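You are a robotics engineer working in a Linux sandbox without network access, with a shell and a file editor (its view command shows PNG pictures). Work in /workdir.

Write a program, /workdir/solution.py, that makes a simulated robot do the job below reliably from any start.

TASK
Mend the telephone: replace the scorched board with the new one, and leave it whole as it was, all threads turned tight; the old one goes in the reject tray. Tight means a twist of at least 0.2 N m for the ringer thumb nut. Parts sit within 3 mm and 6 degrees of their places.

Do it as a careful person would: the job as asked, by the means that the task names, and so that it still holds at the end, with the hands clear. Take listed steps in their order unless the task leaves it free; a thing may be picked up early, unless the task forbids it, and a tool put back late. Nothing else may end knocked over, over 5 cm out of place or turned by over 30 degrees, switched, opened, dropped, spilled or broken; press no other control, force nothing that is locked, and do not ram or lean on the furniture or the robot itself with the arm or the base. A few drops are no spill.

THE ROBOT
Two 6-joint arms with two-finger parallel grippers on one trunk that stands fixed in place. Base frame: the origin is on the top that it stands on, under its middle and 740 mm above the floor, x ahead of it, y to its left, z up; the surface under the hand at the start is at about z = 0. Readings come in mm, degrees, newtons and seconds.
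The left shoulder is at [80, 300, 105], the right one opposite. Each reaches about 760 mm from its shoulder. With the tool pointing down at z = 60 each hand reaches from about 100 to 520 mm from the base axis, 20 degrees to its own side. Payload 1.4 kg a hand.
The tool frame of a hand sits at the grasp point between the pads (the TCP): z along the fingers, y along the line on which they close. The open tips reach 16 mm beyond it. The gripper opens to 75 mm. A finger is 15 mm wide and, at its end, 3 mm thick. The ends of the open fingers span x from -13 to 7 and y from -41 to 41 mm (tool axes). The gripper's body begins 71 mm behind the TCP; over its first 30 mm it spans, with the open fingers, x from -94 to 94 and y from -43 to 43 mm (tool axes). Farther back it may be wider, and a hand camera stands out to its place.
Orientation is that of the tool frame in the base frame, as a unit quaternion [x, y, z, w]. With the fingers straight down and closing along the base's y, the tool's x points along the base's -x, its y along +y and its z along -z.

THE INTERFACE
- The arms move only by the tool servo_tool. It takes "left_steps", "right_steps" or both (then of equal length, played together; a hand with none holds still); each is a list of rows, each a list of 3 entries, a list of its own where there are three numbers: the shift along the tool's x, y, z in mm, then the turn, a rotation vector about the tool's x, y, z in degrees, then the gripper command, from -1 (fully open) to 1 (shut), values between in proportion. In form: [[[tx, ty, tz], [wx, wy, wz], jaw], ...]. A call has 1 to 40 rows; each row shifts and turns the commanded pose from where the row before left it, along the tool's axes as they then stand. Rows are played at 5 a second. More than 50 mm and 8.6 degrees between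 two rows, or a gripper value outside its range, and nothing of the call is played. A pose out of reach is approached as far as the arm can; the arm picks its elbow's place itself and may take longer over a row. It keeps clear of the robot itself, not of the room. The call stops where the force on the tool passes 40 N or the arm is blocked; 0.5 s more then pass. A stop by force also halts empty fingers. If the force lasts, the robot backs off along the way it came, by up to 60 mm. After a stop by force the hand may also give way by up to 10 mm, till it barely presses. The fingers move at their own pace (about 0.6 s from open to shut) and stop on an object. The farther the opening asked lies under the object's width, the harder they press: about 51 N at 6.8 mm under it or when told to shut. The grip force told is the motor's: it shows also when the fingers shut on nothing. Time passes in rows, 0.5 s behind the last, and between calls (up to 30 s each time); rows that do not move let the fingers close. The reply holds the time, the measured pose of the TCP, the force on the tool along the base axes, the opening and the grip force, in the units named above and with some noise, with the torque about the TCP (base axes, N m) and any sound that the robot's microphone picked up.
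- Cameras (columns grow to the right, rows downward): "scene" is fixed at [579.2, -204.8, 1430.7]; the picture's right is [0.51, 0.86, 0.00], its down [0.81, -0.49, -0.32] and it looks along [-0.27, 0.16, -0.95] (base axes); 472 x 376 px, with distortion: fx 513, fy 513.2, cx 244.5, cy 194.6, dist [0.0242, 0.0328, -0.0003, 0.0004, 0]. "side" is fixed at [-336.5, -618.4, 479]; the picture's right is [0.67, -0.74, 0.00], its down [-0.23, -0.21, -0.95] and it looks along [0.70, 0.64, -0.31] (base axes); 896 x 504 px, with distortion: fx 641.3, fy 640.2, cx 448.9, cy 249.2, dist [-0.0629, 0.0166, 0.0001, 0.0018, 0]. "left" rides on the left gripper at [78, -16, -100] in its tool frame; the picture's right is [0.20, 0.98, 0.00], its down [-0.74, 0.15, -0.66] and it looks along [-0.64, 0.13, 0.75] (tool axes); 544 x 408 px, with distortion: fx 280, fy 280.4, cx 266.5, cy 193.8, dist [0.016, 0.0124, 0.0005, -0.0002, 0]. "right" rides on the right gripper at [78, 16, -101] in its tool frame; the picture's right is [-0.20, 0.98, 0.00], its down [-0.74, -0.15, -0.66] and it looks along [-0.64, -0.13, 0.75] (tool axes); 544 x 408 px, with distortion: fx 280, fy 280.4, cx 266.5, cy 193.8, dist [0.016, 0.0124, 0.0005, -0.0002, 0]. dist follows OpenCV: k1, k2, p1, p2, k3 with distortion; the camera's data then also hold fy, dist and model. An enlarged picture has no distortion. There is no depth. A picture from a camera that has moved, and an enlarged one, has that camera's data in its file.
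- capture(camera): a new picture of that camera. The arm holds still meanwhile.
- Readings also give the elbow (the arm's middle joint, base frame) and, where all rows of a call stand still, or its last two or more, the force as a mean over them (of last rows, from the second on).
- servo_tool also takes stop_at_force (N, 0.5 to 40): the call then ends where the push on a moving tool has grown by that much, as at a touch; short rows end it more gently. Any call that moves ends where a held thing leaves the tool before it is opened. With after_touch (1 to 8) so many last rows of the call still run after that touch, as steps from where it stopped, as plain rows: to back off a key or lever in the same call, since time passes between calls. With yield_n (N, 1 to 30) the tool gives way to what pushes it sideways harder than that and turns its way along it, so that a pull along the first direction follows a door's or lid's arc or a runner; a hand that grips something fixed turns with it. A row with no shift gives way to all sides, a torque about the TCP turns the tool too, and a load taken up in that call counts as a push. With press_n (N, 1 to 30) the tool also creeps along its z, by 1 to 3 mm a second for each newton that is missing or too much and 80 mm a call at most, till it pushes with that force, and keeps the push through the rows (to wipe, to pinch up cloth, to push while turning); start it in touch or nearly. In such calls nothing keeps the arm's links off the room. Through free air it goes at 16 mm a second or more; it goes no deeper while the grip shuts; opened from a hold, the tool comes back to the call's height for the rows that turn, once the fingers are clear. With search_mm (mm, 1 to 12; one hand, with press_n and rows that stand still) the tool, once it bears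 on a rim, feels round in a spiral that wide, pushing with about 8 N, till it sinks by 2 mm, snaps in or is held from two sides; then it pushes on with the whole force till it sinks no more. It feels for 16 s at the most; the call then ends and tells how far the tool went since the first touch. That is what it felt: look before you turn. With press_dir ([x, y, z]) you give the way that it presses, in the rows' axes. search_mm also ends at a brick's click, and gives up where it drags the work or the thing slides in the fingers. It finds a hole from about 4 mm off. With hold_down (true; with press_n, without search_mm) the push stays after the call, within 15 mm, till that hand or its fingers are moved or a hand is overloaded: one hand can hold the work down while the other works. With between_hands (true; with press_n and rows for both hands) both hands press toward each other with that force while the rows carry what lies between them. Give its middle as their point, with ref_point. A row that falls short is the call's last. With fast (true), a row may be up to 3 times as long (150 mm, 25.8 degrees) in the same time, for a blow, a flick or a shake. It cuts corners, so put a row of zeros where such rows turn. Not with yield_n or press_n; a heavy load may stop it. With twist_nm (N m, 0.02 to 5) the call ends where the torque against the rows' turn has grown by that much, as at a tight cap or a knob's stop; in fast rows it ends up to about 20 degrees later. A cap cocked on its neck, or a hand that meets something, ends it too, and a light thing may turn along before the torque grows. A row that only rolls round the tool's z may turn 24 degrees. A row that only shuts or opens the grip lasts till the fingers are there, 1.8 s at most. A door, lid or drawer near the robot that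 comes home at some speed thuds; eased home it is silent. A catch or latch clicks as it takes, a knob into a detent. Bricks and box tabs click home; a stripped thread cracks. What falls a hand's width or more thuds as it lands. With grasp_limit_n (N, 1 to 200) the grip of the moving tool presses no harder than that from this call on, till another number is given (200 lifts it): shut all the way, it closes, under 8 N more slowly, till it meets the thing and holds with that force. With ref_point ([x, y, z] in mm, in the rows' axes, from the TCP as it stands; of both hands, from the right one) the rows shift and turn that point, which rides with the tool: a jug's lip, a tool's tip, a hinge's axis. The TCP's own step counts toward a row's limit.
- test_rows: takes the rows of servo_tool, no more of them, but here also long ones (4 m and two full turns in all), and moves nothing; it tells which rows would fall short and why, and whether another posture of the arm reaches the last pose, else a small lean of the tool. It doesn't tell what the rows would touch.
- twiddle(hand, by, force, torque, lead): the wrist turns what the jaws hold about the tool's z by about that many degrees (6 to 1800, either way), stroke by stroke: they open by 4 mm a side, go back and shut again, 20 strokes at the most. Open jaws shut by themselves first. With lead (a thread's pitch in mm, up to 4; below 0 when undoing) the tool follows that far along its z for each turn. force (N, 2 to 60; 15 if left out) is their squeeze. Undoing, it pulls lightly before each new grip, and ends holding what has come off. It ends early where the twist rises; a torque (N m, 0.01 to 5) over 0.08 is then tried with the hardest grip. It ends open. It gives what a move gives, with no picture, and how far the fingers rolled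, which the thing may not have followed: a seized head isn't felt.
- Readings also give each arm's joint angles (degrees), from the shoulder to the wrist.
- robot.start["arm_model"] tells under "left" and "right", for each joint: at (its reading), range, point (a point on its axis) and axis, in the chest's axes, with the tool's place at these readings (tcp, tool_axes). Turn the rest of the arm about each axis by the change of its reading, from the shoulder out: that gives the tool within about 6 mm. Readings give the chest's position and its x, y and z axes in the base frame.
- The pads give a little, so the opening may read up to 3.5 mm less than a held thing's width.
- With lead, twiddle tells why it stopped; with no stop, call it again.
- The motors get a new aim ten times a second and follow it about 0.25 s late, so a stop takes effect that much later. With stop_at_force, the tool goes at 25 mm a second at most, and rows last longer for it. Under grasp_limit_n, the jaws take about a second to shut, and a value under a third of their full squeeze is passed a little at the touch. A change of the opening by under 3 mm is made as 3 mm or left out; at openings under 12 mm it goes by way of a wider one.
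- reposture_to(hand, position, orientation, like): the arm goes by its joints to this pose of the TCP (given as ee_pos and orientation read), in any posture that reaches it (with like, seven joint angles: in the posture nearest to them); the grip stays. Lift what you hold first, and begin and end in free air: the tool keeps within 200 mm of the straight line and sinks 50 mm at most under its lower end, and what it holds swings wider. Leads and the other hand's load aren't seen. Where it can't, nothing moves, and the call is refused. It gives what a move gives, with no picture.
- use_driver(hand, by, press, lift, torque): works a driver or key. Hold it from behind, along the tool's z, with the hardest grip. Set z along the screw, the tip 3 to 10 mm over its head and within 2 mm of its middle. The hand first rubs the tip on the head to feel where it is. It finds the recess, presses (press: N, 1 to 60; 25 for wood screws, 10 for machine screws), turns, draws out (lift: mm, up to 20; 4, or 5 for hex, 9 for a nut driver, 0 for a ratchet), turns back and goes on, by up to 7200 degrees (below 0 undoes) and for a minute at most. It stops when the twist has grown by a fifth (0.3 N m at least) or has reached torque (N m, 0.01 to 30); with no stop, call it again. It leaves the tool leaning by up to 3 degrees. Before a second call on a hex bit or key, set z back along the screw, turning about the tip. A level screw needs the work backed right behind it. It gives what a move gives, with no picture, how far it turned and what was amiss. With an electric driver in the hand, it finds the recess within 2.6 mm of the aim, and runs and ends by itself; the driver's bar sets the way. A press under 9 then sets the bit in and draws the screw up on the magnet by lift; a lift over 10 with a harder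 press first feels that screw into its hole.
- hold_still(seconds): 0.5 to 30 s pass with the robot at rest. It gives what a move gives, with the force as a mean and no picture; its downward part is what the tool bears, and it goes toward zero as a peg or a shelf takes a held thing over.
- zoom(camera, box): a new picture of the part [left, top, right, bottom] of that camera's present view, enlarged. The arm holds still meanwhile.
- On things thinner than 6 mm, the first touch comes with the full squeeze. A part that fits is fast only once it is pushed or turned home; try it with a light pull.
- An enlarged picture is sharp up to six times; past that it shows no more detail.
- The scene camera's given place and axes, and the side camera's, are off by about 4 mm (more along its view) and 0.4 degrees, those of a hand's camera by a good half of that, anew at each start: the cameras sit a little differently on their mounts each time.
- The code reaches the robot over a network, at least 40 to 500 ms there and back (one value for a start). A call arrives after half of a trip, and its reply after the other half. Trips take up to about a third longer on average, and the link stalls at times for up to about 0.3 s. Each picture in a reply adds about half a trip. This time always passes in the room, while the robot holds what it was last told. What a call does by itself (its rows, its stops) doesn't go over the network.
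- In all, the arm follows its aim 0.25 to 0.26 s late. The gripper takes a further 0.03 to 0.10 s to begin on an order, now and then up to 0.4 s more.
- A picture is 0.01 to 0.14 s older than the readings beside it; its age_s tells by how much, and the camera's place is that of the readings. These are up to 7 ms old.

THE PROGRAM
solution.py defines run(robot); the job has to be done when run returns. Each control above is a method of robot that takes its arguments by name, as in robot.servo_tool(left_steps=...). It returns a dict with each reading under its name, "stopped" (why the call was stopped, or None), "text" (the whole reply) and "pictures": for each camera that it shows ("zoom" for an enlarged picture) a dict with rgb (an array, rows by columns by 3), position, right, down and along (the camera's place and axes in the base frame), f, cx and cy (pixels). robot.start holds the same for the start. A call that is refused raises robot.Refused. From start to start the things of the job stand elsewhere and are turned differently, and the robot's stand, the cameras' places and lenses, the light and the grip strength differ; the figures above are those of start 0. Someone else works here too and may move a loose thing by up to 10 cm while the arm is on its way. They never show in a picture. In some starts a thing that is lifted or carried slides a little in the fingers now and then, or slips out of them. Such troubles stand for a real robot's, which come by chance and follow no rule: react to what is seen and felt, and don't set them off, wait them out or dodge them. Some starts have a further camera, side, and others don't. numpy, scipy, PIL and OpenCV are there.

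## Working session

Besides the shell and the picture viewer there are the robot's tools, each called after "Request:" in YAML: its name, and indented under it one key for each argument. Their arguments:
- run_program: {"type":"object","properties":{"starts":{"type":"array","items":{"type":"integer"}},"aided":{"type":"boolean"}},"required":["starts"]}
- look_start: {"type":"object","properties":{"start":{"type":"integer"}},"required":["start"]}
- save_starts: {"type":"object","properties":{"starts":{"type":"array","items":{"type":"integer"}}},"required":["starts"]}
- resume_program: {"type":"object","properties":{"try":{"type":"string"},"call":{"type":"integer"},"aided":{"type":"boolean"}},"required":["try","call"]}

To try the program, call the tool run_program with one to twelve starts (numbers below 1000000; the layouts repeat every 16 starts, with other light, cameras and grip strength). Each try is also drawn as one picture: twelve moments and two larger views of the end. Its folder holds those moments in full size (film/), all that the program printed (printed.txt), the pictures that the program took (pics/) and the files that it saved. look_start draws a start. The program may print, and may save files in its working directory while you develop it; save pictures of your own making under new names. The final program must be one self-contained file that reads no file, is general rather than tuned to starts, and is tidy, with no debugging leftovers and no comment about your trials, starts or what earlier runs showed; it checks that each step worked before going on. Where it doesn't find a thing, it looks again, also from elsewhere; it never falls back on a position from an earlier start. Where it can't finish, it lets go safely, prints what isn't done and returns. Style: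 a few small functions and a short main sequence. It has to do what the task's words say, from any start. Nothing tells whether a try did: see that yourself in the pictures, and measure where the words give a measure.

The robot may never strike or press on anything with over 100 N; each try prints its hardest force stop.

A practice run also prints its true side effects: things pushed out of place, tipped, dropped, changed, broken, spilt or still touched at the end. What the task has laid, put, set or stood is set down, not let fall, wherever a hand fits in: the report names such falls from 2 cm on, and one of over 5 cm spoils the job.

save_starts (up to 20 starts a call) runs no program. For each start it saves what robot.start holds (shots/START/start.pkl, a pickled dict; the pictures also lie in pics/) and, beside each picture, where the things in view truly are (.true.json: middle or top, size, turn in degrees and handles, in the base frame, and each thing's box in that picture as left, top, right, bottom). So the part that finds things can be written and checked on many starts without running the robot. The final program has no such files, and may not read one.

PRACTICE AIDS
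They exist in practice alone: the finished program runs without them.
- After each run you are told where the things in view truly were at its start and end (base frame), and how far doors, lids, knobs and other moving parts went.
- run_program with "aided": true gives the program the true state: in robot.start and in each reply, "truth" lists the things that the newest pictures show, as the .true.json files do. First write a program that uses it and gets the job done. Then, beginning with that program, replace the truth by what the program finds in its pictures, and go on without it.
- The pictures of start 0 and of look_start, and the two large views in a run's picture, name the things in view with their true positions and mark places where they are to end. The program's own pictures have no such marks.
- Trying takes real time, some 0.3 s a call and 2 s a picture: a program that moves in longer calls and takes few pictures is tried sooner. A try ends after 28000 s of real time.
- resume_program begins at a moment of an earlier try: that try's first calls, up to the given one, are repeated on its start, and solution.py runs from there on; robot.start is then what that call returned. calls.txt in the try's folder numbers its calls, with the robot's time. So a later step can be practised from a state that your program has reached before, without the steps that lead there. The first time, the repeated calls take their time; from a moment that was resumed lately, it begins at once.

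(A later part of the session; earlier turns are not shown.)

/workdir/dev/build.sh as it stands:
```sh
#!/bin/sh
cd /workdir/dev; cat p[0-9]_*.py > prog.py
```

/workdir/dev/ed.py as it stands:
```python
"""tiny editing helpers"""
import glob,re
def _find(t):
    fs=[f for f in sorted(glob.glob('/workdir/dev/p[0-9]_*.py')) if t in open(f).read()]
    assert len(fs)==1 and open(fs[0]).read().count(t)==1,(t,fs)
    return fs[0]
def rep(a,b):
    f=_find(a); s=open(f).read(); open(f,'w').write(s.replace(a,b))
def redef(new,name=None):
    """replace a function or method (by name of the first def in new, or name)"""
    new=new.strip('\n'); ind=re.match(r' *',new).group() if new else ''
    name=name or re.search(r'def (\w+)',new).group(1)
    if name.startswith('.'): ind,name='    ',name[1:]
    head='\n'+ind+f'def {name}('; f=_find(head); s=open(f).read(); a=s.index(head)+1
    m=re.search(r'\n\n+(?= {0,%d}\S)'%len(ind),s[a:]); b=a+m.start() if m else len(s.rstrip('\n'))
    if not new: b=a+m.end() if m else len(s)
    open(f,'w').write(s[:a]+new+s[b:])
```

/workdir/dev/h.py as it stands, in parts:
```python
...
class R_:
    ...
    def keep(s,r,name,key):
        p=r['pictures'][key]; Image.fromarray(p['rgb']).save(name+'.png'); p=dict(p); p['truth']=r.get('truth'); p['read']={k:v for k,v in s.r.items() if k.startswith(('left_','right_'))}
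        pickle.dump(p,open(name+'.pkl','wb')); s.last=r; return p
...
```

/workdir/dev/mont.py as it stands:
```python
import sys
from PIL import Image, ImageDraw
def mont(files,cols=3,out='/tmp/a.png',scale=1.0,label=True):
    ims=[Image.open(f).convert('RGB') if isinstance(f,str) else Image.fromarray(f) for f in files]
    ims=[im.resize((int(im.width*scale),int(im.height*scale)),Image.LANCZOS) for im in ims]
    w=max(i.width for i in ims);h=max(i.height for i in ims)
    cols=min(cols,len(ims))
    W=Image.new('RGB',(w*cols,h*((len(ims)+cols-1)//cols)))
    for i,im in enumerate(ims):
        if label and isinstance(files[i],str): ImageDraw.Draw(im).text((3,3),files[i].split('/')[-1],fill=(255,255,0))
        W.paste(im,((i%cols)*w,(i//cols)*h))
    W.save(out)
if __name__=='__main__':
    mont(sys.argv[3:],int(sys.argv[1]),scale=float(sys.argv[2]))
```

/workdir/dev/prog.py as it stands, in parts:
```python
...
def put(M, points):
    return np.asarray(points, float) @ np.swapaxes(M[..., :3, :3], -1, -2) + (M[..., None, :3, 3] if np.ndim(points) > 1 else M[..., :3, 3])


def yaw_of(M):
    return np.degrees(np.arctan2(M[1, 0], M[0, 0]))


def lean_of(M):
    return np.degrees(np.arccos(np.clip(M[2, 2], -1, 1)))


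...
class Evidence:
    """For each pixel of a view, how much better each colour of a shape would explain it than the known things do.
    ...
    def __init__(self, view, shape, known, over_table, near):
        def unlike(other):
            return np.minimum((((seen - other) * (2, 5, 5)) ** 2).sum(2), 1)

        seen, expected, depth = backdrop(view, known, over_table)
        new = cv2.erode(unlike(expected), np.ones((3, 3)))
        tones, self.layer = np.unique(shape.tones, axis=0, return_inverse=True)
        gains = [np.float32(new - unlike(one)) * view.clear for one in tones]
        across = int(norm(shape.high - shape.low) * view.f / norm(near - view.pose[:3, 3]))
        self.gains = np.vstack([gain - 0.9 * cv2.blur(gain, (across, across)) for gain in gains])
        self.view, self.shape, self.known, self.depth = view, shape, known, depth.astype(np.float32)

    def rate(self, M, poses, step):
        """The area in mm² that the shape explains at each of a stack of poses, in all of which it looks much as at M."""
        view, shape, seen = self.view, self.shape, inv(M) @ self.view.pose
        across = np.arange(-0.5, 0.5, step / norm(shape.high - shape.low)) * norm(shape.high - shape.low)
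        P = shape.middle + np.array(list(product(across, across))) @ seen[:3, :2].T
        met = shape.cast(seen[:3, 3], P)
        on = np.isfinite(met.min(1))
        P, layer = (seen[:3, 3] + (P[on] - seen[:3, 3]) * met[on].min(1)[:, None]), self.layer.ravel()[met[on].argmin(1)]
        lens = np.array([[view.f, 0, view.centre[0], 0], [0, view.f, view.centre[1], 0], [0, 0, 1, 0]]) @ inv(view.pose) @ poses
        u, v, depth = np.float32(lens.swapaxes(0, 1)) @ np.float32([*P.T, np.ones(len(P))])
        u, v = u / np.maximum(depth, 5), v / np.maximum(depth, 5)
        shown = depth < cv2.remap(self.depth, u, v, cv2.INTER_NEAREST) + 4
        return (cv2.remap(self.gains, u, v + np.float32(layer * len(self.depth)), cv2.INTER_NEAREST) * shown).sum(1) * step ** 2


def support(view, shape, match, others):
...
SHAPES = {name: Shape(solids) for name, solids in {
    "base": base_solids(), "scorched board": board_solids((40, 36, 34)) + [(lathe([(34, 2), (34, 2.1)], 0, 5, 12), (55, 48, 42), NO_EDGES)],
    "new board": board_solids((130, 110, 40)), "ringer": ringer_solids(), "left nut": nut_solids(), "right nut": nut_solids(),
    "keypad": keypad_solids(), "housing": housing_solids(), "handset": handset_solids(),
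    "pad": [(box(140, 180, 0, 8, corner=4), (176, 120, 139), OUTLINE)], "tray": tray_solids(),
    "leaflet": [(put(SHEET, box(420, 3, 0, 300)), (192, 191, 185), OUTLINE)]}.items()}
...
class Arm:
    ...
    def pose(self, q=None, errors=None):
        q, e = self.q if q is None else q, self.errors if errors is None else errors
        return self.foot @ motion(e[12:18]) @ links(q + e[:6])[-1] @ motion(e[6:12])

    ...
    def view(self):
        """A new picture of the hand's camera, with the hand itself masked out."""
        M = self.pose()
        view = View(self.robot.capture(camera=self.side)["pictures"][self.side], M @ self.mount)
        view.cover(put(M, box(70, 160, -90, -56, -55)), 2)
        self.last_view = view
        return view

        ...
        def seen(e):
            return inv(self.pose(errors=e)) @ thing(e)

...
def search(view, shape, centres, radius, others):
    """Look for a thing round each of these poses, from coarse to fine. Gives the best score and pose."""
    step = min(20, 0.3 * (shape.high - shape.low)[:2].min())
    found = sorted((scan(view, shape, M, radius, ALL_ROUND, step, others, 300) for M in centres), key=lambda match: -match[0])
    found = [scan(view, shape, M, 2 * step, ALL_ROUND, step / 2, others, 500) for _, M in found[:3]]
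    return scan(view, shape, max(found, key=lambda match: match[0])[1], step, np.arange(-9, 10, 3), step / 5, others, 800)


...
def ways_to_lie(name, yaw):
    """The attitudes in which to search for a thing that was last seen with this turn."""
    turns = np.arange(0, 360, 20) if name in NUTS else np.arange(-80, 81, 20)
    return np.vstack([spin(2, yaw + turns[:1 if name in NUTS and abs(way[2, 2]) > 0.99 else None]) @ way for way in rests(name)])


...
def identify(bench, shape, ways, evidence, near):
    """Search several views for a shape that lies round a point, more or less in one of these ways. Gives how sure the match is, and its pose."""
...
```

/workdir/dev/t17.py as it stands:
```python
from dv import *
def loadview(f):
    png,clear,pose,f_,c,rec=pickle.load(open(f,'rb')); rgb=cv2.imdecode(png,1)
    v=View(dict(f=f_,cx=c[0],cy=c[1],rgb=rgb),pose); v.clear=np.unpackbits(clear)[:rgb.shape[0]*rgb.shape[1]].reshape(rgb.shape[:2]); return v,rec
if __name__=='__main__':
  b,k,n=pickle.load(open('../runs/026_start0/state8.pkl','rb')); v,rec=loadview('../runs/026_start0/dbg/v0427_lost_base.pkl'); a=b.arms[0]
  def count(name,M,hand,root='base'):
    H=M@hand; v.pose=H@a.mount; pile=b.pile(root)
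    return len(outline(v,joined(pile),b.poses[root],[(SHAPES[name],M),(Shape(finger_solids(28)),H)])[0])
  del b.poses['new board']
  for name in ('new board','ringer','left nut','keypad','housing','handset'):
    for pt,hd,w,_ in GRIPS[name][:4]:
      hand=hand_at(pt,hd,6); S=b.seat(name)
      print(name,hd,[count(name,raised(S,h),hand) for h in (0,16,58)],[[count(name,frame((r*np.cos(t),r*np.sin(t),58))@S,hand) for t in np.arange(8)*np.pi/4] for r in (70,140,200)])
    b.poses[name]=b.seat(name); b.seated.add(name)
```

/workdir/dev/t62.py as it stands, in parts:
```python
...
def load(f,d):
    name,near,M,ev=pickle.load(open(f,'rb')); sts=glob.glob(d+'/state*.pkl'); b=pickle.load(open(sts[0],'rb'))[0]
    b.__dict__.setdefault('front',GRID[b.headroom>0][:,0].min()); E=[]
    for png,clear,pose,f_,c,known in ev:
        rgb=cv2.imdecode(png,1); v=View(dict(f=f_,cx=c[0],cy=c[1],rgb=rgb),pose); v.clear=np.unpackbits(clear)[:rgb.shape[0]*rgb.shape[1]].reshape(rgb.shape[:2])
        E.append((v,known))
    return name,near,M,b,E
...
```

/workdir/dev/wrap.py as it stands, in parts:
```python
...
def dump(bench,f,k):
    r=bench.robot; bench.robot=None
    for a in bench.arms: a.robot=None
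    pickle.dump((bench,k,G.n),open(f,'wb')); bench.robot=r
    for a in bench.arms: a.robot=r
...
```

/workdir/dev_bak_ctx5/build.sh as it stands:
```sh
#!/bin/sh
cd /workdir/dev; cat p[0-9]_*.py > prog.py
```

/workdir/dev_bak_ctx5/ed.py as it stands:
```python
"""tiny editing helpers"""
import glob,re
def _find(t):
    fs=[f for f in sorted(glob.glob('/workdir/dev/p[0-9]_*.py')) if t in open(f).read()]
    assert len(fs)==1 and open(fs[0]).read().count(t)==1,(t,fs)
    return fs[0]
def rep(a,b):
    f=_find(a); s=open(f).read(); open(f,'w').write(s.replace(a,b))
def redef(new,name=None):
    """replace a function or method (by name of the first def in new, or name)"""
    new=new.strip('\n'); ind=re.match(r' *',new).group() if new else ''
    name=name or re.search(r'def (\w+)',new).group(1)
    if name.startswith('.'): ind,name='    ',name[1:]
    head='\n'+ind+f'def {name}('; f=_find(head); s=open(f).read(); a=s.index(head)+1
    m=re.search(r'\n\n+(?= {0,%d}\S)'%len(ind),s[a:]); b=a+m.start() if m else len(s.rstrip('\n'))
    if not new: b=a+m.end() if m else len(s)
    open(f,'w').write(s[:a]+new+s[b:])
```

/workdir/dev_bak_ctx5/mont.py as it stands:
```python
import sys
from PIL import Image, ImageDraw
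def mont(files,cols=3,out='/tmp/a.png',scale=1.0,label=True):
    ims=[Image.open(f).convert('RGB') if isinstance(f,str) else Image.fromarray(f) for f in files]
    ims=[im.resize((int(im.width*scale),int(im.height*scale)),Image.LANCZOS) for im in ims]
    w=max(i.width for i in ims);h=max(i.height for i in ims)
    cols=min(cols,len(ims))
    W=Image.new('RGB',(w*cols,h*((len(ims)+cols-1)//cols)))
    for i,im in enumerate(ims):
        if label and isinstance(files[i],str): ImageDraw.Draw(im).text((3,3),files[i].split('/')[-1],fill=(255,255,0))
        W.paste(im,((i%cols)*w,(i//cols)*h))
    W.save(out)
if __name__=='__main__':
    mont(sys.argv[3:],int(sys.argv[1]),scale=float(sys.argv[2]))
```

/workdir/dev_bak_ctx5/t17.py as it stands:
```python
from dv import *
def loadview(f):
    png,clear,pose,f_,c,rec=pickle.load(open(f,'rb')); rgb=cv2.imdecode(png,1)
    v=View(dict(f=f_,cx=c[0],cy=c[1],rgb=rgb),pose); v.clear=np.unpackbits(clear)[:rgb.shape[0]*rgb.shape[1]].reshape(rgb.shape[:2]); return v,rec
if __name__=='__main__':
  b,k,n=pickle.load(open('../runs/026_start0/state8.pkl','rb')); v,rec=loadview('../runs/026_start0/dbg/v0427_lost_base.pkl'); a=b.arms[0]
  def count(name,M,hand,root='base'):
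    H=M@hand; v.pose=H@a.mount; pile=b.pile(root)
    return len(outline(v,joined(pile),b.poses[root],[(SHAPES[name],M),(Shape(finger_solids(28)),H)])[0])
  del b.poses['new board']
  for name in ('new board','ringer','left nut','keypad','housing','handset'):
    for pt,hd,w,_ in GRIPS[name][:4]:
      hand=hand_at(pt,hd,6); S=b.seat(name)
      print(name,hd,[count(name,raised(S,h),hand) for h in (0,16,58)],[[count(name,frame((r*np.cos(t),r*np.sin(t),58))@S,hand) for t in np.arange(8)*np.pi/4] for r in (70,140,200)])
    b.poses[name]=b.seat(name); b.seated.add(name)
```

View /workdir/runs/046_start78/film.png

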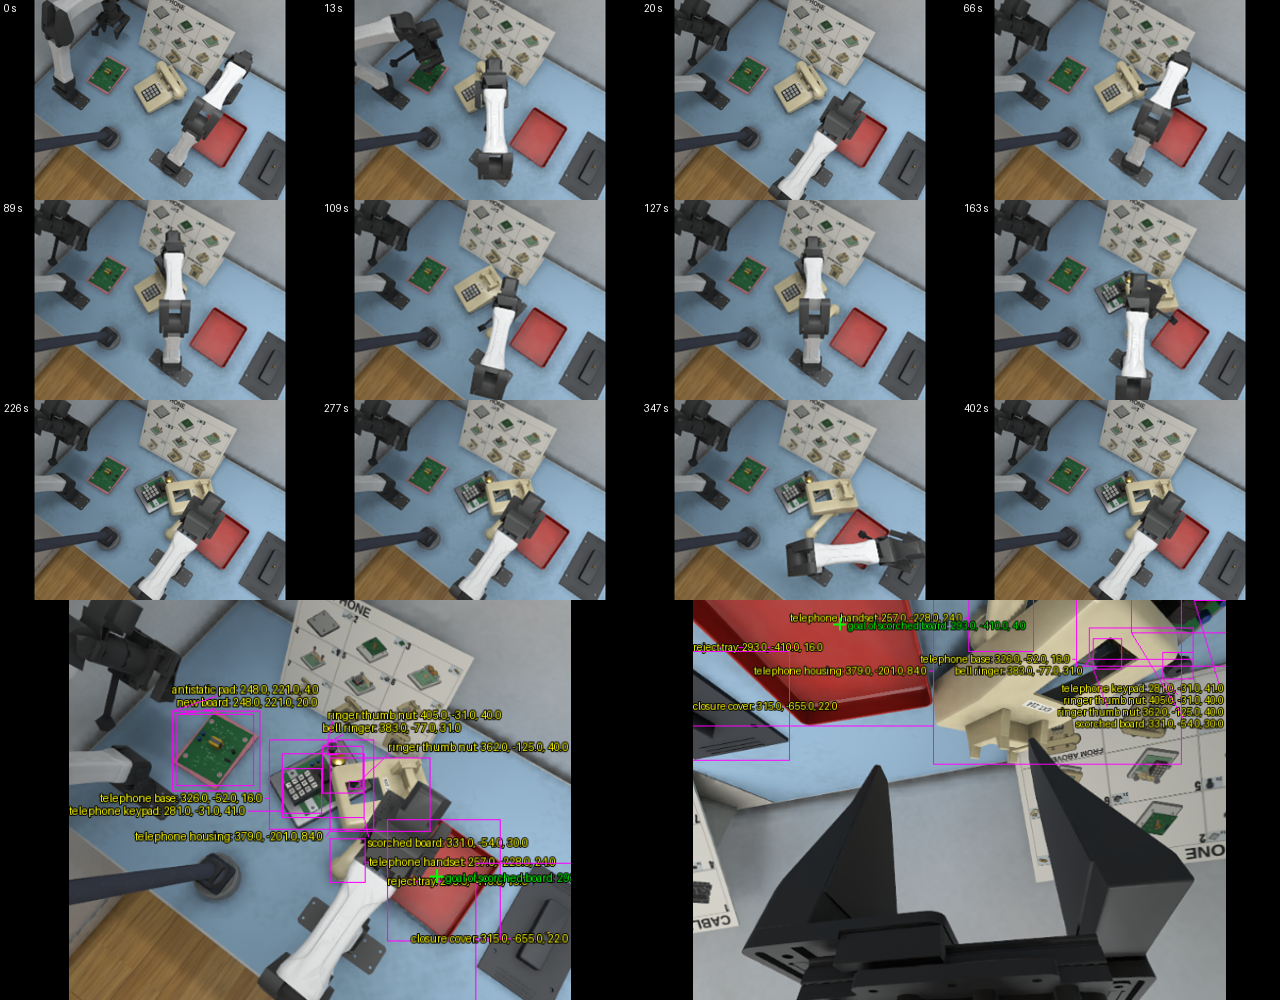

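```bash
cd /workdir/runs/046_start78/dbg; python /workdir/dev/mont.py 1 1 v0063_ident.jpg v0089_ident.jpg; cd /workdir; cat dev/t62.py; cat dev/t68.py; ls runs/*/dbg/*ident.pkl | wc -l; cat dev/p2_models.py
```

```text
from t17 import *
import re,time,os
def cases():
    for f in sorted(glob.glob('../runs/04[0-9]_start*/dbg/*_ident.pkl')+glob.glob('../runs/038_start*/dbg/*_ident.pkl')):
        d=f.split('/dbg')[0]; n=int(f.split('/v')[-1][:4]); L=[l for l in open(d+'/log.txt') if l.split() and l.split()[0]==str(n) and 'identify' in l]
        m=re.search(r"\[(.*?)\] \('T', \[(.*?)\], (.*?), (.*?)\)",L[-1]) if L else None
        if m: yield f,d,np.array(eval(m[1]))[:3]-eval(m[2]),float(m[4]),L[-1].split('colour')[1][:16],norm(eval(m[2]))
def load(f,d):
    name,near,M,ev=pickle.load(open(f,'rb')); sts=glob.glob(d+'/state*.pkl'); b=pickle.load(open(sts[0],'rb'))[0]
    b.__dict__.setdefault('front',GRID[b.headroom>0][:,0].min()); E=[]
    for png,clear,pose,f_,c,known in ev:
        rgb=cv2.imdecode(png,1); v=View(dict(f=f_,cx=c[0],cy=c[1],rgb=rgb),pose); v.clear=np.unpackbits(clear)[:rgb.shape[0]*rgb.shape[1]].reshape(rgb.shape[:2])
        E.append((v,known))
    return name,near,M,b,E
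if __name__=='__main__':
    seen={}
    for k,(f,d,true,tilt,old,err) in enumerate(cases()):
        seen[d]=seen.get(d,0)+1
        if seen[d]>2 or k%2!=int(sys.argv[1]): continue
        name,near,M0,b,E=load(f,d)
        if name not in SEATS or len(sys.argv)>2 and sys.argv[2] not in name: continue
        t=time.time(); shape=SHAPES[name]; ev=[prog.Evidence(v,shape,known,b.over_table,near) for v,known in E]
        _,M,colour,edges=prog.identify(b,shape,prog.ways_to_lie(name,yaw_of(M0)),ev,near)
        print(f[8:19],f[-14:-10],name,len(ev),'near',round(norm((near-true)[:2])),'old',old,round(err),'| new',round(colour,2),round(edges,2),'err',round(norm(put(M,shape.middle)-true)),'lean',round(lean_of(M)),tilt,round(time.time()-t),'s',flush=True)
from t62 import *
import inspect as I
src=I.getsource(prog.Evidence)
V={'a':('2 * norm','gain - (gain > 0) * cv2.blur(gain.clip(0), (across, across))'),
   'b':('0.6 * norm','gain - (gain > 0) * cv2.blur(gain.clip(0), (across, across))'),
   'c':('0.6 * norm','gain - cv2.blur(gain, (across, across))'),
   'd':('0.6 * norm','gain - 0.8 * cv2.blur(gain, (across, across))'),
   'e':('1.0 * norm','gain - 0.9 * cv2.blur(gain, (across, across))'),
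   'f':('0.4 * norm','gain - 0.9 * cv2.blur(gain, (across, across))')}
def use(k):
    s=src.replace('2 * norm',V[k][0]).replace(V['a'][1],V[k][1]); exec(s,prog.__dict__)
C=list(cases())
seen={}; sel=[c for c in C if any(t in c[0] for t in sys.argv[2:])] if len(sys.argv[2])>1 else [c for c in C if seen.setdefault(c[1],[]).append(1) or len(seen[c[1]])<=3][int(sys.argv[2])::2]
for f,d,true,tilt,old,err in sel:
    name,near,M0,b,E=load(f,d); out=[]
    if name not in SEATS: continue
    for k in sys.argv[1]:
        use(k); shape=SHAPES[name]; ev=[prog.Evidence(v,shape,known,b.over_table,near) for v,known in E]
        _,M,colour,edges=prog.identify(b,shape,prog.ways_to_lie(name,yaw_of(M0)),ev,near)
        out.append(f"{k}: c{colour:.2f} e{edges:.2f} err{norm(put(M,shape.middle)-true):.0f} l{lean_of(M):.0f}")
    print(f[8:19],f[-14:-10],name,len(E),'near',round(norm((near-true)[:2])),tilt,' | '.join(out),flush=True)
453
# ---------------------------------------------------------------- the things
# Each has its origin in the middle of its underside. The telephone's x runs along the handset, its y to the rear.

CREAM, DARK, RED, STEEL, WHITE = (168, 160, 132), (46, 50, 53), (150, 45, 45), (138, 144, 147), (175, 179, 176)


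def rect(width, depth, z, x=0, y=0, corner=0):
    sx, sy = np.array([1, -1, -1, 1]), np.array([1, 1, -1, -1])
    return np.vstack([np.c_[x + sx * (width / 2 - corner * (1 - np.cos(a))), y + sy * (depth / 2 - corner * (1 - np.sin(a))), np.full(4, z)]
                      for a in np.linspace(0, np.pi / 2, 4 if corner else 1)])


def box(width, depth, low, high, x=0, y=0, corner=0):
    return np.vstack([rect(width, depth, z, x, y, corner) for z in (low, high)])


def lathe(profile, x=0, y=0, sides=20):
    a = np.arange(sides) * 2 * np.pi / sides
    return np.vstack([np.c_[x + r * np.cos(a), y + r * np.sin(a), np.full(sides, z)] for r, z in profile])


def base_solids():
    solids = [(box(156, 216, 0, 11.5, corner=10), DARK, NO_EDGES), (box(156, 216, 11.5, 12, corner=10), DARK, OUTLINE),
              (np.vstack([rect(148.4, 208.4, 12, corner=5), rect(146, 206, 16, corner=5)]), STEEL, OUTLINE)]
    for x, y in product((-52, 52), (-50, 62)):
        solids += [(lathe([(6.9, 16), (6.9, 18)], x, y, 16), STEEL, CREASES), (lathe([(3, 18), (3, 30), (1.8, 32)], x, y, 12), STEEL, OUTLINE)]
    return solids


def board_solids(transformer):
    solids = [(box(124, 160, 0, 2), (51, 107, 70)), (box(27.7, 21.5, 2, 23.7, 0, 7.8), transformer),
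              (lathe([(5, 2), (5, 11.9)], 48, 12.7, 12), DARK), (box(17.7, 7, 2, 4.6, 47, -13.8), DARK)]
    solids += [(lathe([(5, 2), (5, 11.5)], -48, y, 12), (25, 45, 85)) for y in (-1.3, 16.7)]
    solids += [(lathe([(7, 2), (7, 2.1)], x, y, 16), WHITE) for x in (-52, 52) for y in (-55, 57)]
    return [(corners, colour, OUTLINE) for corners, colour in solids]


def ringer_solids():
    bells = [(lathe([(20, 5), (20.5, 13.3), (17.4, 19.9), (4, 23)], x), (130, 108, 50), OUTLINE) for x in (-22.4, 22.4)]
    coil = lathe([(4.9, -10.6), (4.9, 10.6)], 8, -17, 12)[:, ::-1]
    return [(box(122, 44, 0, 3), STEEL, OUTLINE), (coil, (120, 63, 33), OUTLINE)] + bells


def nut_solids():
    return [(lathe([(12, 25), (12, 35)]), DARK, OUTLINE), (lathe([(6.7, 0), (6.7, 25)]), DARK, OUTLINE),
            (lathe([(3.1, 34.9), (3.1, 35.1)], sides=12), (10, 10, 10), OUTLINE)]


def keypad_solids():
    face = frame((0, 0, 31.1)) @ spin(0, 12)
    keys = [(put(face, box(11.7, 11.7, 0, 4.3, 17 * i, 17.3 * j - 0.3)), WHITE, OUTLINE) for i in (-1, 0, 1) for j in (-1.5, -0.5, 0.5, 1.5)]
    return [(np.vstack([rect(55.2, 72.4, 0), put(face, rect(55.2, 74, 0))]), DARK, OUTLINE), (box(122, 21, 0, 2.6), STEEL, OUTLINE)] + keys


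def housing_solids():
    def roof(corners):
        return corners + np.outer(np.minimum(54.8, 51 + 0.214 * corners[:, 1]), (0, 0, 1))

    eaves = np.vstack([rect(156, 216, -4.3, corner=9), rect(156, 0, -4.3, y=18), rect(147, 207, 0, corner=6), rect(147, 0, 0, y=18)])
    solids = [(np.vstack([rect(156, 216, 0, corner=9), roof(eaves)]), CREAM, OUTLINE), (roof(box(59.2, 77.2, 0, 0.2, y=-50.2)), (60, 66, 72), WINDOW),
              (roof(box(50, 10.7, 0, 0.2, y=2)), WHITE, OUTLINE), (box(72, 21.3, 54.8, 81.2, y=52), CREAM, CREASES)]
    for x in (-36.1, 36.1):
        solids.append((np.vstack([rect(13.3, 66.4, 54.8, x, 52), rect(13.3, 54.7, 84, x, 52)]), CREAM, CREASES))
        solids += [(np.vstack([rect(13.3, 7.7, 84, x, 52 + s * 23.5), rect(13.3, 3.7, 99, x, 52 + s * 25)]), CREAM, CREASES) for s in (-1, 1)]
    return solids


def handset_solids():
    ring = lathe([(1, 0)], sides=16)
    ring = np.sign(ring) * abs(ring) ** 0.6
    handle = np.vstack([np.c_[np.full(16, x), 17.2 * ring[:, 0], (top + 26 + (top - 26) * ring[:, 1]) / 2]
                        for x, top in ((-74, 44.4), (-45, 47.5), (45, 47.5), (74, 44.4))])
    return [(handle, CREAM, OUTLINE)] + [(lathe([(28, 0), (28, 11), (25.8, 26.5), (16, 38.9)], x, sides=24), CREAM, OUTLINE) for x in (-79, 79)]


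def tray_solids():
    walls = [box(4, 196, 0, 31.9, x=87.9 * s) for s in (-1, 1)] + [box(156, 4, 0, 31.9, y=107.9 * s) for s in (-1, 1)]
    return [(box(180, 220, 0, 32, corner=12), RED, WINDOW)] + [(corners, RED, NO_EDGES) for corners in walls + [box(179, 219, 0, 4, corner=12)]]


def finger_solids(opening):
    """The fingers' tips and shanks in the tool frame."""
    sections = [(15, -6.2, 3.9, 2.6), (-8.3, -24.6, 2.8, 9.1), (-64, -66, 8, 31)]
    rings = [np.array([(x, opening / 2 + y, z) for x, y in ((front, 0), (back, 0), (back, thick), (front, min(thick, 8)))])
             for z, front, back, thick in sections]
    return [(np.vstack(rings[k:k + 2]) * (1, side, 1), DARK, OUTLINE) for k in (0, 1) for side in (-1, 1)]


def finger_points(opening):
    rings = np.array([np.linspace(corners[:4], corners[4:], 6) for corners, _, _ in finger_solids(opening)])
    return np.linspace(rings[:, :, [0, 3]], rings[:, :, [1, 2]], 6).reshape(-1, 3)


SHEET = frame((0, -96, 0)) @ spin(0, -28)
NUTS = ("left nut", "right nut")
SHAPES = {name: Shape(solids) for name, solids in {
    "base": base_solids(), "scorched board": board_solids((40, 36, 34)) + [(lathe([(34, 2), (34, 2.1)], 0, 5, 12), (55, 48, 42), NO_EDGES)],
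    "new board": board_solids((130, 110, 40)), "ringer": ringer_solids(), "left nut": nut_solids(), "right nut": nut_solids(),
    "keypad": keypad_solids(), "housing": housing_solids(), "handset": handset_solids(),
    "pad": [(box(140, 180, 0, 8, corner=4), (176, 120, 139), OUTLINE)], "tray": tray_solids(),
    "leaflet": [(put(SHEET, box(420, 3, 0, 300)), (192, 191, 185), OUTLINE)]}.items()}
SEATS = {"scorched board": (0, 5, 18), "new board": (0, 5, 18), "ringer": (0, 62, 20), "left nut": (-52, 62, 23), "right nut": (52, 62, 23),
         "keypad": (0, -50, 20), "housing": (0, 0, 12), "handset": (0, 52, 71)}


# The turns, as (axis, angle), from upright into the other ways in which a thing can lie or lean, upside down last.
TOPPLED = {"handset": [(0, 113), (0, -113), (0, 142), (0, -142), (0, 180)], "ringer": [(0, 95), (0, -95), (0, 180)],
           "keypad": [(0, 90), (0, -90), (0, 168)], **dict.fromkeys(NUTS, [(1, 78), (1, 115), (1, -115), (1, 180)])}


def grounded(name, M, floor=0):
    """A pose raised or lowered till the thing touches a level floor."""
    return raised(M, floor - put(M, SHAPES[name].points)[:, 2].min())


def rests(name):
    return [grounded(name, spin(*turn)) for turn in [(0, 0), *TOPPLED.get(name, ())]]


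def joined(parts):
    """One shape from several things, given as {name: pose in the new shape's frame}."""
    return Shape([(put(M, corners), colour, kind) for name, M in parts.items() for corners, colour, kind in SHAPES[name].solids])
```

View /tmp/a.png

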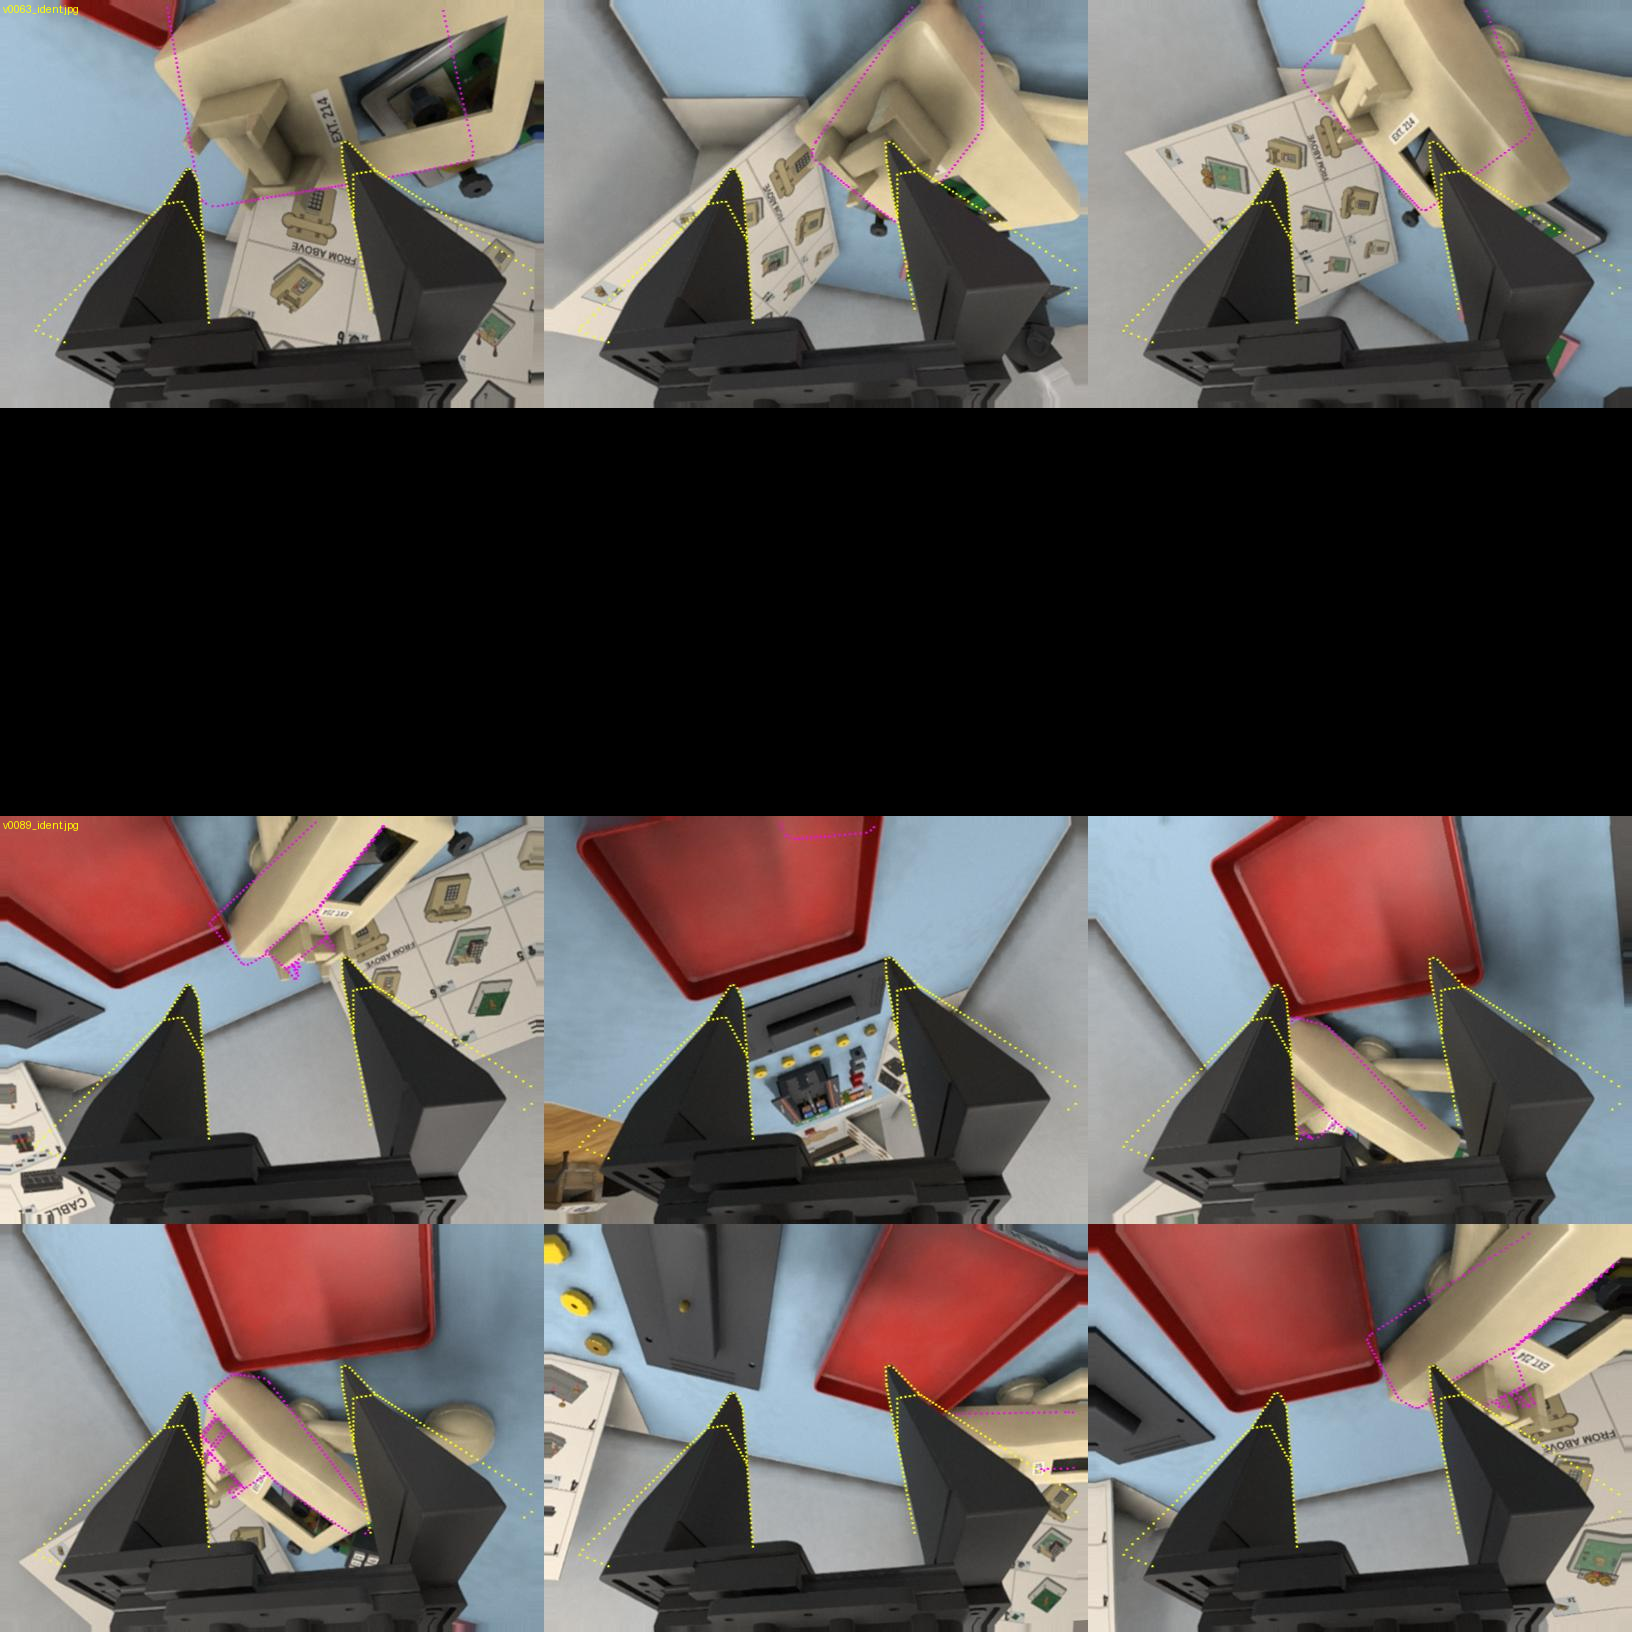

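```bash
cd /workdir/dev; nproc; free -g | head -2; cat > t74.py <<'E'
from t62 import *
C=[]
for f in sorted(glob.glob('../runs/0[34][0-9]_start*/dbg/*_ident.pkl')):
    d=f.split('/dbg')[0]; n=int(f.split('/v')[-1][:4]); L=[l for l in open(d+'/log.txt') if l.split() and l.split()[0]==str(n) and 'identify' in l]
    m=re.search(r"\[(.*?)\] \('T', \[(.*?)\], (.*?), (.*?)\)",L[-1]) if L else None
    if not m: continue
    true=np.array(eval(m[1]))[:3]-eval(m[2])
    try: name,near,M,ev=pickle.load(open(f,'rb'))
    except Exception as e: print(f,e); continue
    if name not in SEATS: continue
    C.append((f,d,name,true,float(m[3]),float(m[4]),norm((near-true)[:2]),norm(eval(m[2])),len(ev)))
print(len(C)); keep=[]; seen={}
for c in C:
    key=(c[1][-7:],c[2],tuple((c[3]/25).round()),c[6]<140)
    if seen.setdefault(key,0)<(2 if c[6]<140 else 1): keep.append(c)
    seen[key]+=1
print(len(keep),sum(c[6]<140 for c in keep))
from collections import Counter
print(Counter((c[2],c[6]<140) for c in keep)); print(Counter(c[0][8:11] for c in keep))
pickle.dump(keep,open('cases.pkl','wb'))
E
python3 t74.py
```

```text
2
               total        used        free      shared  buff/cache   available
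Mem:               3           0           3           0           0           3
75
35 30
Counter({('handset', np.True_): 10, ('left nut', np.True_): 9, ('keypad', np.True_): 5, ('housing', np.True_): 5, ('left nut', np.False_): 4, ('ringer', np.True_): 1, ('housing', np.False_): 1})
Counter({'045': 16, '040': 7, '046': 7, '038': 2, '041': 2, '039': 1})
```

```bash
cd /workdir/runs; for d in $(ls -d */dbg | cut -d/ -f1); do n=$(ls $d/dbg/*ident.pkl 2>/dev/null | wc -l); [ $n -gt 0 ] && echo "$d $n $(grep -m1 identify $d/log.txt | cut -c1-130)"; done | sed 's/  */ /g' | head -70
```

```text
032_start1 7 60 147 identify 0.32 [271.8, -190.7, -0.3, -58.3, 0.4]
032_start13 60 475 946 identify 0.09 [298.5, -533.9, 21.6, 0.7, 8.3]
032_start2 5 53 125 identify 0.37 [271.7, 96.6, -1.5, -57.9, 0.4]
032_start4 5 62 144 identify 0.25 [293.2, 260.0, -1.6, -79.4, 0.6]
032_start7 124 374 797 identify 0.1 [-187.7, 553.6, 2.0, -80.4, 13.5]
034_start10 1 448 930 identify 6.11 [284.9, 237.8, 19.9, -79.9, 3.3]
034_start3 1 864 1934 identify 6.49 [295.3, -232.6, -0.6, -82.7, 0.7]
034_start5 2 507 972 identify 0.75 [342.7, 388.7, -1.9, -104.2, 0.7]
034_start6 125 866 1786 identify -0.0 [331.4, -241.4, 0.0, 100.1, 0.0]
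036_start5 1 507 971 identify 0.59 [326.3, 380.0, 15.4, 141.6, 4.1]
037_start16 1 366 802 identify 1.99 [332.6, 76.8, 25.3, -90.0, 5.7]
037_start20 10 12 31 identify 3.58 [191.2, 730.5, 8.0, -74.3, 0.0]
037_start22 10 915 1761 identify 0.6 [293.0, -51.0, 14.4, 79.2, 16.8]
037_start26 1 891 2021 identify 3.2 [568.6, -388.6, 0.0, -174.5, 0.0]
037_start27 23 12 26 identify 4.13 [424.6, 520.7, 8.0, -92.5, 0.0]
037_start30 1 59 128 identify 3.45 [352.5, -110.9, 32.2, -125.0, 14.2]
038_start27 2 143 266 identify keypad 3 colour 0.82 edges 0.47 [283.8, 198.6, 51.2, -73.8, 12.6] ('T', [5.8, -2.4, 1.2], -74.0, 13)
039_start16 1 368 806 identify ringer 3 colour 0.83 edges 0.5 [342.1, 73.1, 31.3, -90.4, 3.5] ('T', [11.1, 2.1, -0.7], -90.0, 0)
040_start22 7 918 1768 identify handset 3 colour 0.73 edges 0.45 [378.0, -21.3, 21.6, 164.4, 144.9] ('T', [7.0, 2.7, -4.4], -16.0, 142)
041_start39 2 84 186 identify keypad 3 colour 0.32 edges 0.19 [71.1, 559.6, 13.1, -36.9, 127.4] ('T', [-5.9, 19.6, -35.9], -13.0, 10)
045_start49 3 968 1840 identify base 3 colour 1.73 edges 0.36 [248.2, -205.7, 32.8, -58.6, 0.6] ('T', [-14.8, -14.7, 16.8], -58.0, 0)
045_start50 13 469 1073 identify left nut 3 colour 0.65 edges 0.1 [113.2, 299.0, 72.6, -43.0, 96.7] ('T', [-72.8, 23.0, 54.6], 69.0, 0)
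045_start54 1 915 1961 identify handset 3 colour 0.97 edges 0.45 [414.2, 293.9, 25.2, 70.6, 0.6] ('T', [-0.8, -4.1, 1.2], 71.0, 0)
045_start58 2 906 1751 identify housing 3 colour 1.43 edges 0.11 [650.7, -481.9, 17.9, -107.0, 69.1] ('T', [18.7, -11.9, -32.1], -178.0, 0)
045_start63 1 845 2009 identify keypad 3 colour 0.74 edges 0.38 [389.5, 530.1, 17.2, -95.5, 1.1] ('T', [-23.5, 13.1, -3.8], -98.0, 0)
045_start66 2 627 1377 identify left nut 3 colour 0.57 edges 0.35 [391.4, 490.3, 10.8, -89.1, 72.9] ('T', [2.4, 14.3, 0.8], 28.0, 78)
045_start67 30 652 1623 identify left nut 3 colour 0.6 edges 0.24 [316.3, -664.8, 22.5, -85.2, 89.9] ('T', [-94.7, -62.8, 4.5], -12.0, 180)
046_start71 3 478 1076 identify left nut 3 colour 0.51 edges 0.34 [312.4, 33.7, 9.5, 107.0, 79.9] ('T', [2.4, -7.3, -0.5], 148.0, 78)
046_start78 8 63 150 identify housing 3 colour 1.93 edges 0.16 [413.4, -201.7, 16.5, -138.1, 126.4] ('T', [34.4, -0.7, -67.5], -133.0, 17)
046_start79 1 1071 2125 identify housing 3 colour 2.47 edges 0.34 [269.6, 270.6, 47.7, -91.3, 0.4] ('T', [-6.4, -11.4, -2.3], -92.0, 0)
```

```bash
cd /workdir/dev; cat > t75.py <<'E'
from t62 import *
import inspect as I
C=pickle.load(open('cases.pkl','rb'))
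def evaluate(sel,jitter=0,seed=0):
    for f,d,name,true,yaw,tilt,dist,err,n in sel:
        _,near,M0,b,E=load(f,d); t=time.time(); shape=SHAPES[name]; b.chance=np.random.default_rng(seed)
        if jitter: near=near+np.r_[b.chance.normal(0,jitter,2),0]
        b.known=[k for k in E[0][1][:-1]]
        ev=[prog.Evidence(v,shape,known,b.over_table,near) for v,known in E]
        s,M,colour,edges=prog.identify(b,shape,prog.ways_to_lie(name,(yaw if tilt<60 else yaw_of(M0))+b.chance.normal(0,25)),ev,near)
        e=norm(put(M,shape.middle)-true); ok=e<32 and abs(lean_of(M)-tilt)<14; acc=edges>0.39-0.02*len(ev) and colour>0.35
        print(f[8:19],f[-14:-10],name[:8],len(ev),'near',round(dist),'olderr',round(err),f'| s{s:.2f} c{colour:.2f} e{edges:.2f} err',round(e),'lean',round(lean_of(M)),round(tilt),'low',round(put(M,shape.points)[:,2].min()),round(time.time()-t),'s','' if ok and acc else 'weak' if ok else 'FALSE' if acc else 'miss',flush=True)
if __name__=='__main__':
    sel=[c for c in C if len(sys.argv)<3 or any(t in c[0] or t in c[2] for t in sys.argv[2:])]
    evaluate(sel[int(sys.argv[1])::2],float(os.environ.get('JIT',0)),int(os.environ.get('SEED',0)))
E
cat > t75.sh <<'E'
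export OMP_NUM_THREADS=1 OPENBLAS_NUM_THREADS=1
(python3 t75.py 0 "$@" > /tmp/o1 2>&1 & python3 t75.py 1 "$@" > /tmp/o2 2>&1; wait); sort /tmp/o1 /tmp/o2
E
python3 - <<'E'
from ed import *
rep("""        across = int(norm(shape.high - shape.low) * view.f / norm(near - view.pose[:3, 3]))
""","""        self.distance = norm(near - view.pose[:3, 3])
        across = int(norm(shape.high - shape.low) * view.f / self.distance)
""")
rep('''"""The area in mm² that the shape explains at each of a stack of poses, in all of which it looks much as at M."""''',
'''"""How much of the view, in mm² at the given point, the shape explains at each of a stack of poses in which it looks much as at M."""''')
rep("""        shown = depth < cv2.remap(self.depth, u, v, cv2.INTER_NEAREST) + 4
        return (cv2.remap(self.gains, u, v + np.float32(layer * len(self.depth)), cv2.INTER_NEAREST) * shown).sum(1) * step ** 2
""","""        shown = depth < cv2.remap(self.depth, u, v, cv2.INTER_NEAREST) + 4
        gains = cv2.remap(self.gains, u, v + np.float32(layer * len(self.depth)), cv2.INTER_NEAREST)
        return (gains * shown).sum(1) * (step * self.distance / norm(put(poses, shape.middle) - view.pose[:3, 3], axis=1)) ** 2
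""")
E
sh build.sh; time sh t75.sh
```

```text
                             ~~~~^^^^^^^^^^^^^^^^^^^^^^^^^^^^
                      ~~~~~^^^^^^^^^^^^^^^^^^^^^^^^^^^^^^^^^^^^^^^^^^
                     ~~~~~~~~~~~~~^^^^^^^^^^^^^^^^^^^^^^^^^^^^^^^^^^^^^^^^^^^^^^^^^^^^^^^^^^^^^^^^^^^^^^^^^^^^^^^^^^^^^^^^^^^^^^^
                    ~~~~~~~~~^^^^^^^^^^^^^^^^^^^^^^^^^^^^^^^^^^^^^
               ~~~~~~~~^^^^^^^^^^^^^^^^^^^^^^^^^^^^
    best = draws[np.argsort(-rate(M, M @ motion(draws), step))[:30]]
    evaluate(sel[int(sys.argv[1])::2],float(os.environ.get('JIT',0)),int(os.environ.get('SEED',0)))
    matches = [judged(climb(rate, M, loose, (7, 6, 5, 5, 4, 4, 3, 3))) for M in starts]
    return sum(one.rate(M, poses, step * size / 60) for one in evidence)
    return sum(one.rate(M, poses, step * size / 60) for one in evidence)
    s,M,colour,edges=prog.identify(b,shape,prog.ways_to_lie(name,(yaw if tilt<60 else yaw_of(M0))+b.chance.normal(0,25)),ev,near)
    shown = depth < cv2.remap(self.depth, u, v, cv2.INTER_NEAREST) + 4
    ~~~~~~~~^^^^^^^^^^^^^^^^^^^^^^^^^^^^^^^^^^^^^^^^^^^^^^^^^^^^^^^^^^^^^^^^^^^^^^^^^^^^^^^^^^^^^^^
  File "/workdir/dev/prog.py", line 1505, in <genexpr>
  File "/workdir/dev/prog.py", line 1505, in rate
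  File "/workdir/dev/prog.py", line 1518, in identify
  File "/workdir/dev/prog.py", line 351, in climb
  File "/workdir/dev/prog.py", line 409, in rate
  File "/workdir/dev/t75.py", line 10, in evaluate
  File "/workdir/dev/t75.py", line 15, in <module>
038_start27 0143 keypad 3 near 25 olderr 6 | s0.58 c1.15 e0.47 err 6 lean 13 13 low 22 5 s 
038_start27 0166 keypad 3 near 39 olderr 7 | s0.65 c1.09 e0.55 err 7 lean 20 19 low -1 6 s 
039_start16 0368 ringer 3 near 10 olderr 11 | s0.81 c1.51 e0.50 err 11 lean 3 0 low 18 5 s 
040_start22 0918 handset 3 near 84 olderr 9 | s2.82 c17.39 e0.16 err 299 lean 62 142 low 219 5 s miss
040_start22 0949 handset 3 near 58 olderr 5 | s0.59 c1.15 e0.48 err 5 lean 177 180 low -3 5 s 
040_start22 0980 handset 3 near 58 olderr 6 | s2.48 c30.61 e0.08 err 231 lean 16 180 low 202 5 s miss
040_start22 1008 handset 3 near 62 olderr 6 | s0.73 c1.57 e0.44 err 6 lean 179 180 low -4 6 s 
040_start22 1039 handset 3 near 27 olderr 4 | s0.80 c1.72 e0.44 err 4 lean 116 113 low -2 6 s 
040_start22 1069 handset 3 near 87 olderr 7 | s0.38 c0.79 e0.43 err 6 lean 111 113 low -8 6 s 
040_start22 1098 handset 3 near 14 olderr 5 | s0.47 c1.41 e0.31 err 24 lean 142 0 low 19 5 s miss
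041_start39 0084 keypad 3 near 30 olderr 41 | s0.11 c0.48 e0.19 err 9 lean 115 10 low 8 6 s miss
041_start39 0090 keypad 6 near 32 olderr 12 | s0.56 c1.13 e0.46 err 12 lean 10 10 low 20 11 s 
045_start49 1016 handset 6 near 11 olderr 9 | s0.33 c1.05 e0.29 err 9 lean 1 0 low 1 9 s 
045_start50 0477 left nut 3 near 307 olderr 316 | s0.09 c0.22 e0.28 err 295 lean 60 0 low 80 5 s miss
045_start50 0562 left nut 3 near 167 olderr 76 | s0.27 c0.36 e0.59 err 160 lean 1 0 low 2 5 s FALSE
045_start58 0906 housing 3 near 88 olderr 39 | s0.28 c1.75 e0.15 err 45 lean 77 0 low -75 9 s miss
045_start63 0845 keypad 3 near 33 olderr 27 | s0.53 c1.30 e0.38 err 27 lean 1 0 low -4 5 s 
045_start66 0654 left nut 3 near 12 olderr 14 | s0.57 c0.93 e0.55 err 14 lean 78 78 low 1 5 s 
045_start67 0658 left nut 6 near 763 olderr 754 | s0.24 c0.36 e0.51 err 698 lean 177 0 low -1 10 s FALSE
045_start67 0701 left nut 6 near 187 olderr 190 | s0.10 c0.49 e0.16 err 181 lean 78 180 low -4 9 s miss
046_start71 0505 left nut 3 near 14 olderr 7 | s0.57 c0.85 e0.60 err 6 lean 76 78 low -2 5 s 
046_start78 0063 housing 3 near 36 olderr 76 | s1.75 c29.63 e0.06 err 185 lean 64 17 low 104 10 s miss
046_start78 0083 housing 3 near 200 olderr 126 | s0.88 c21.02 e0.04 err 211 lean 86 17 low 128 11 s miss
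Traceback (most recent call last):
cv2.error: OpenCV(4.12.0) /io/opencv/modules/imgproc/src/imgwarp.cpp:1703: error: (-215:Assertion failed) !_map1.empty() in function 'remap'
real	2m2.347s
user	2m45.143s
sys	0m5.112s
```

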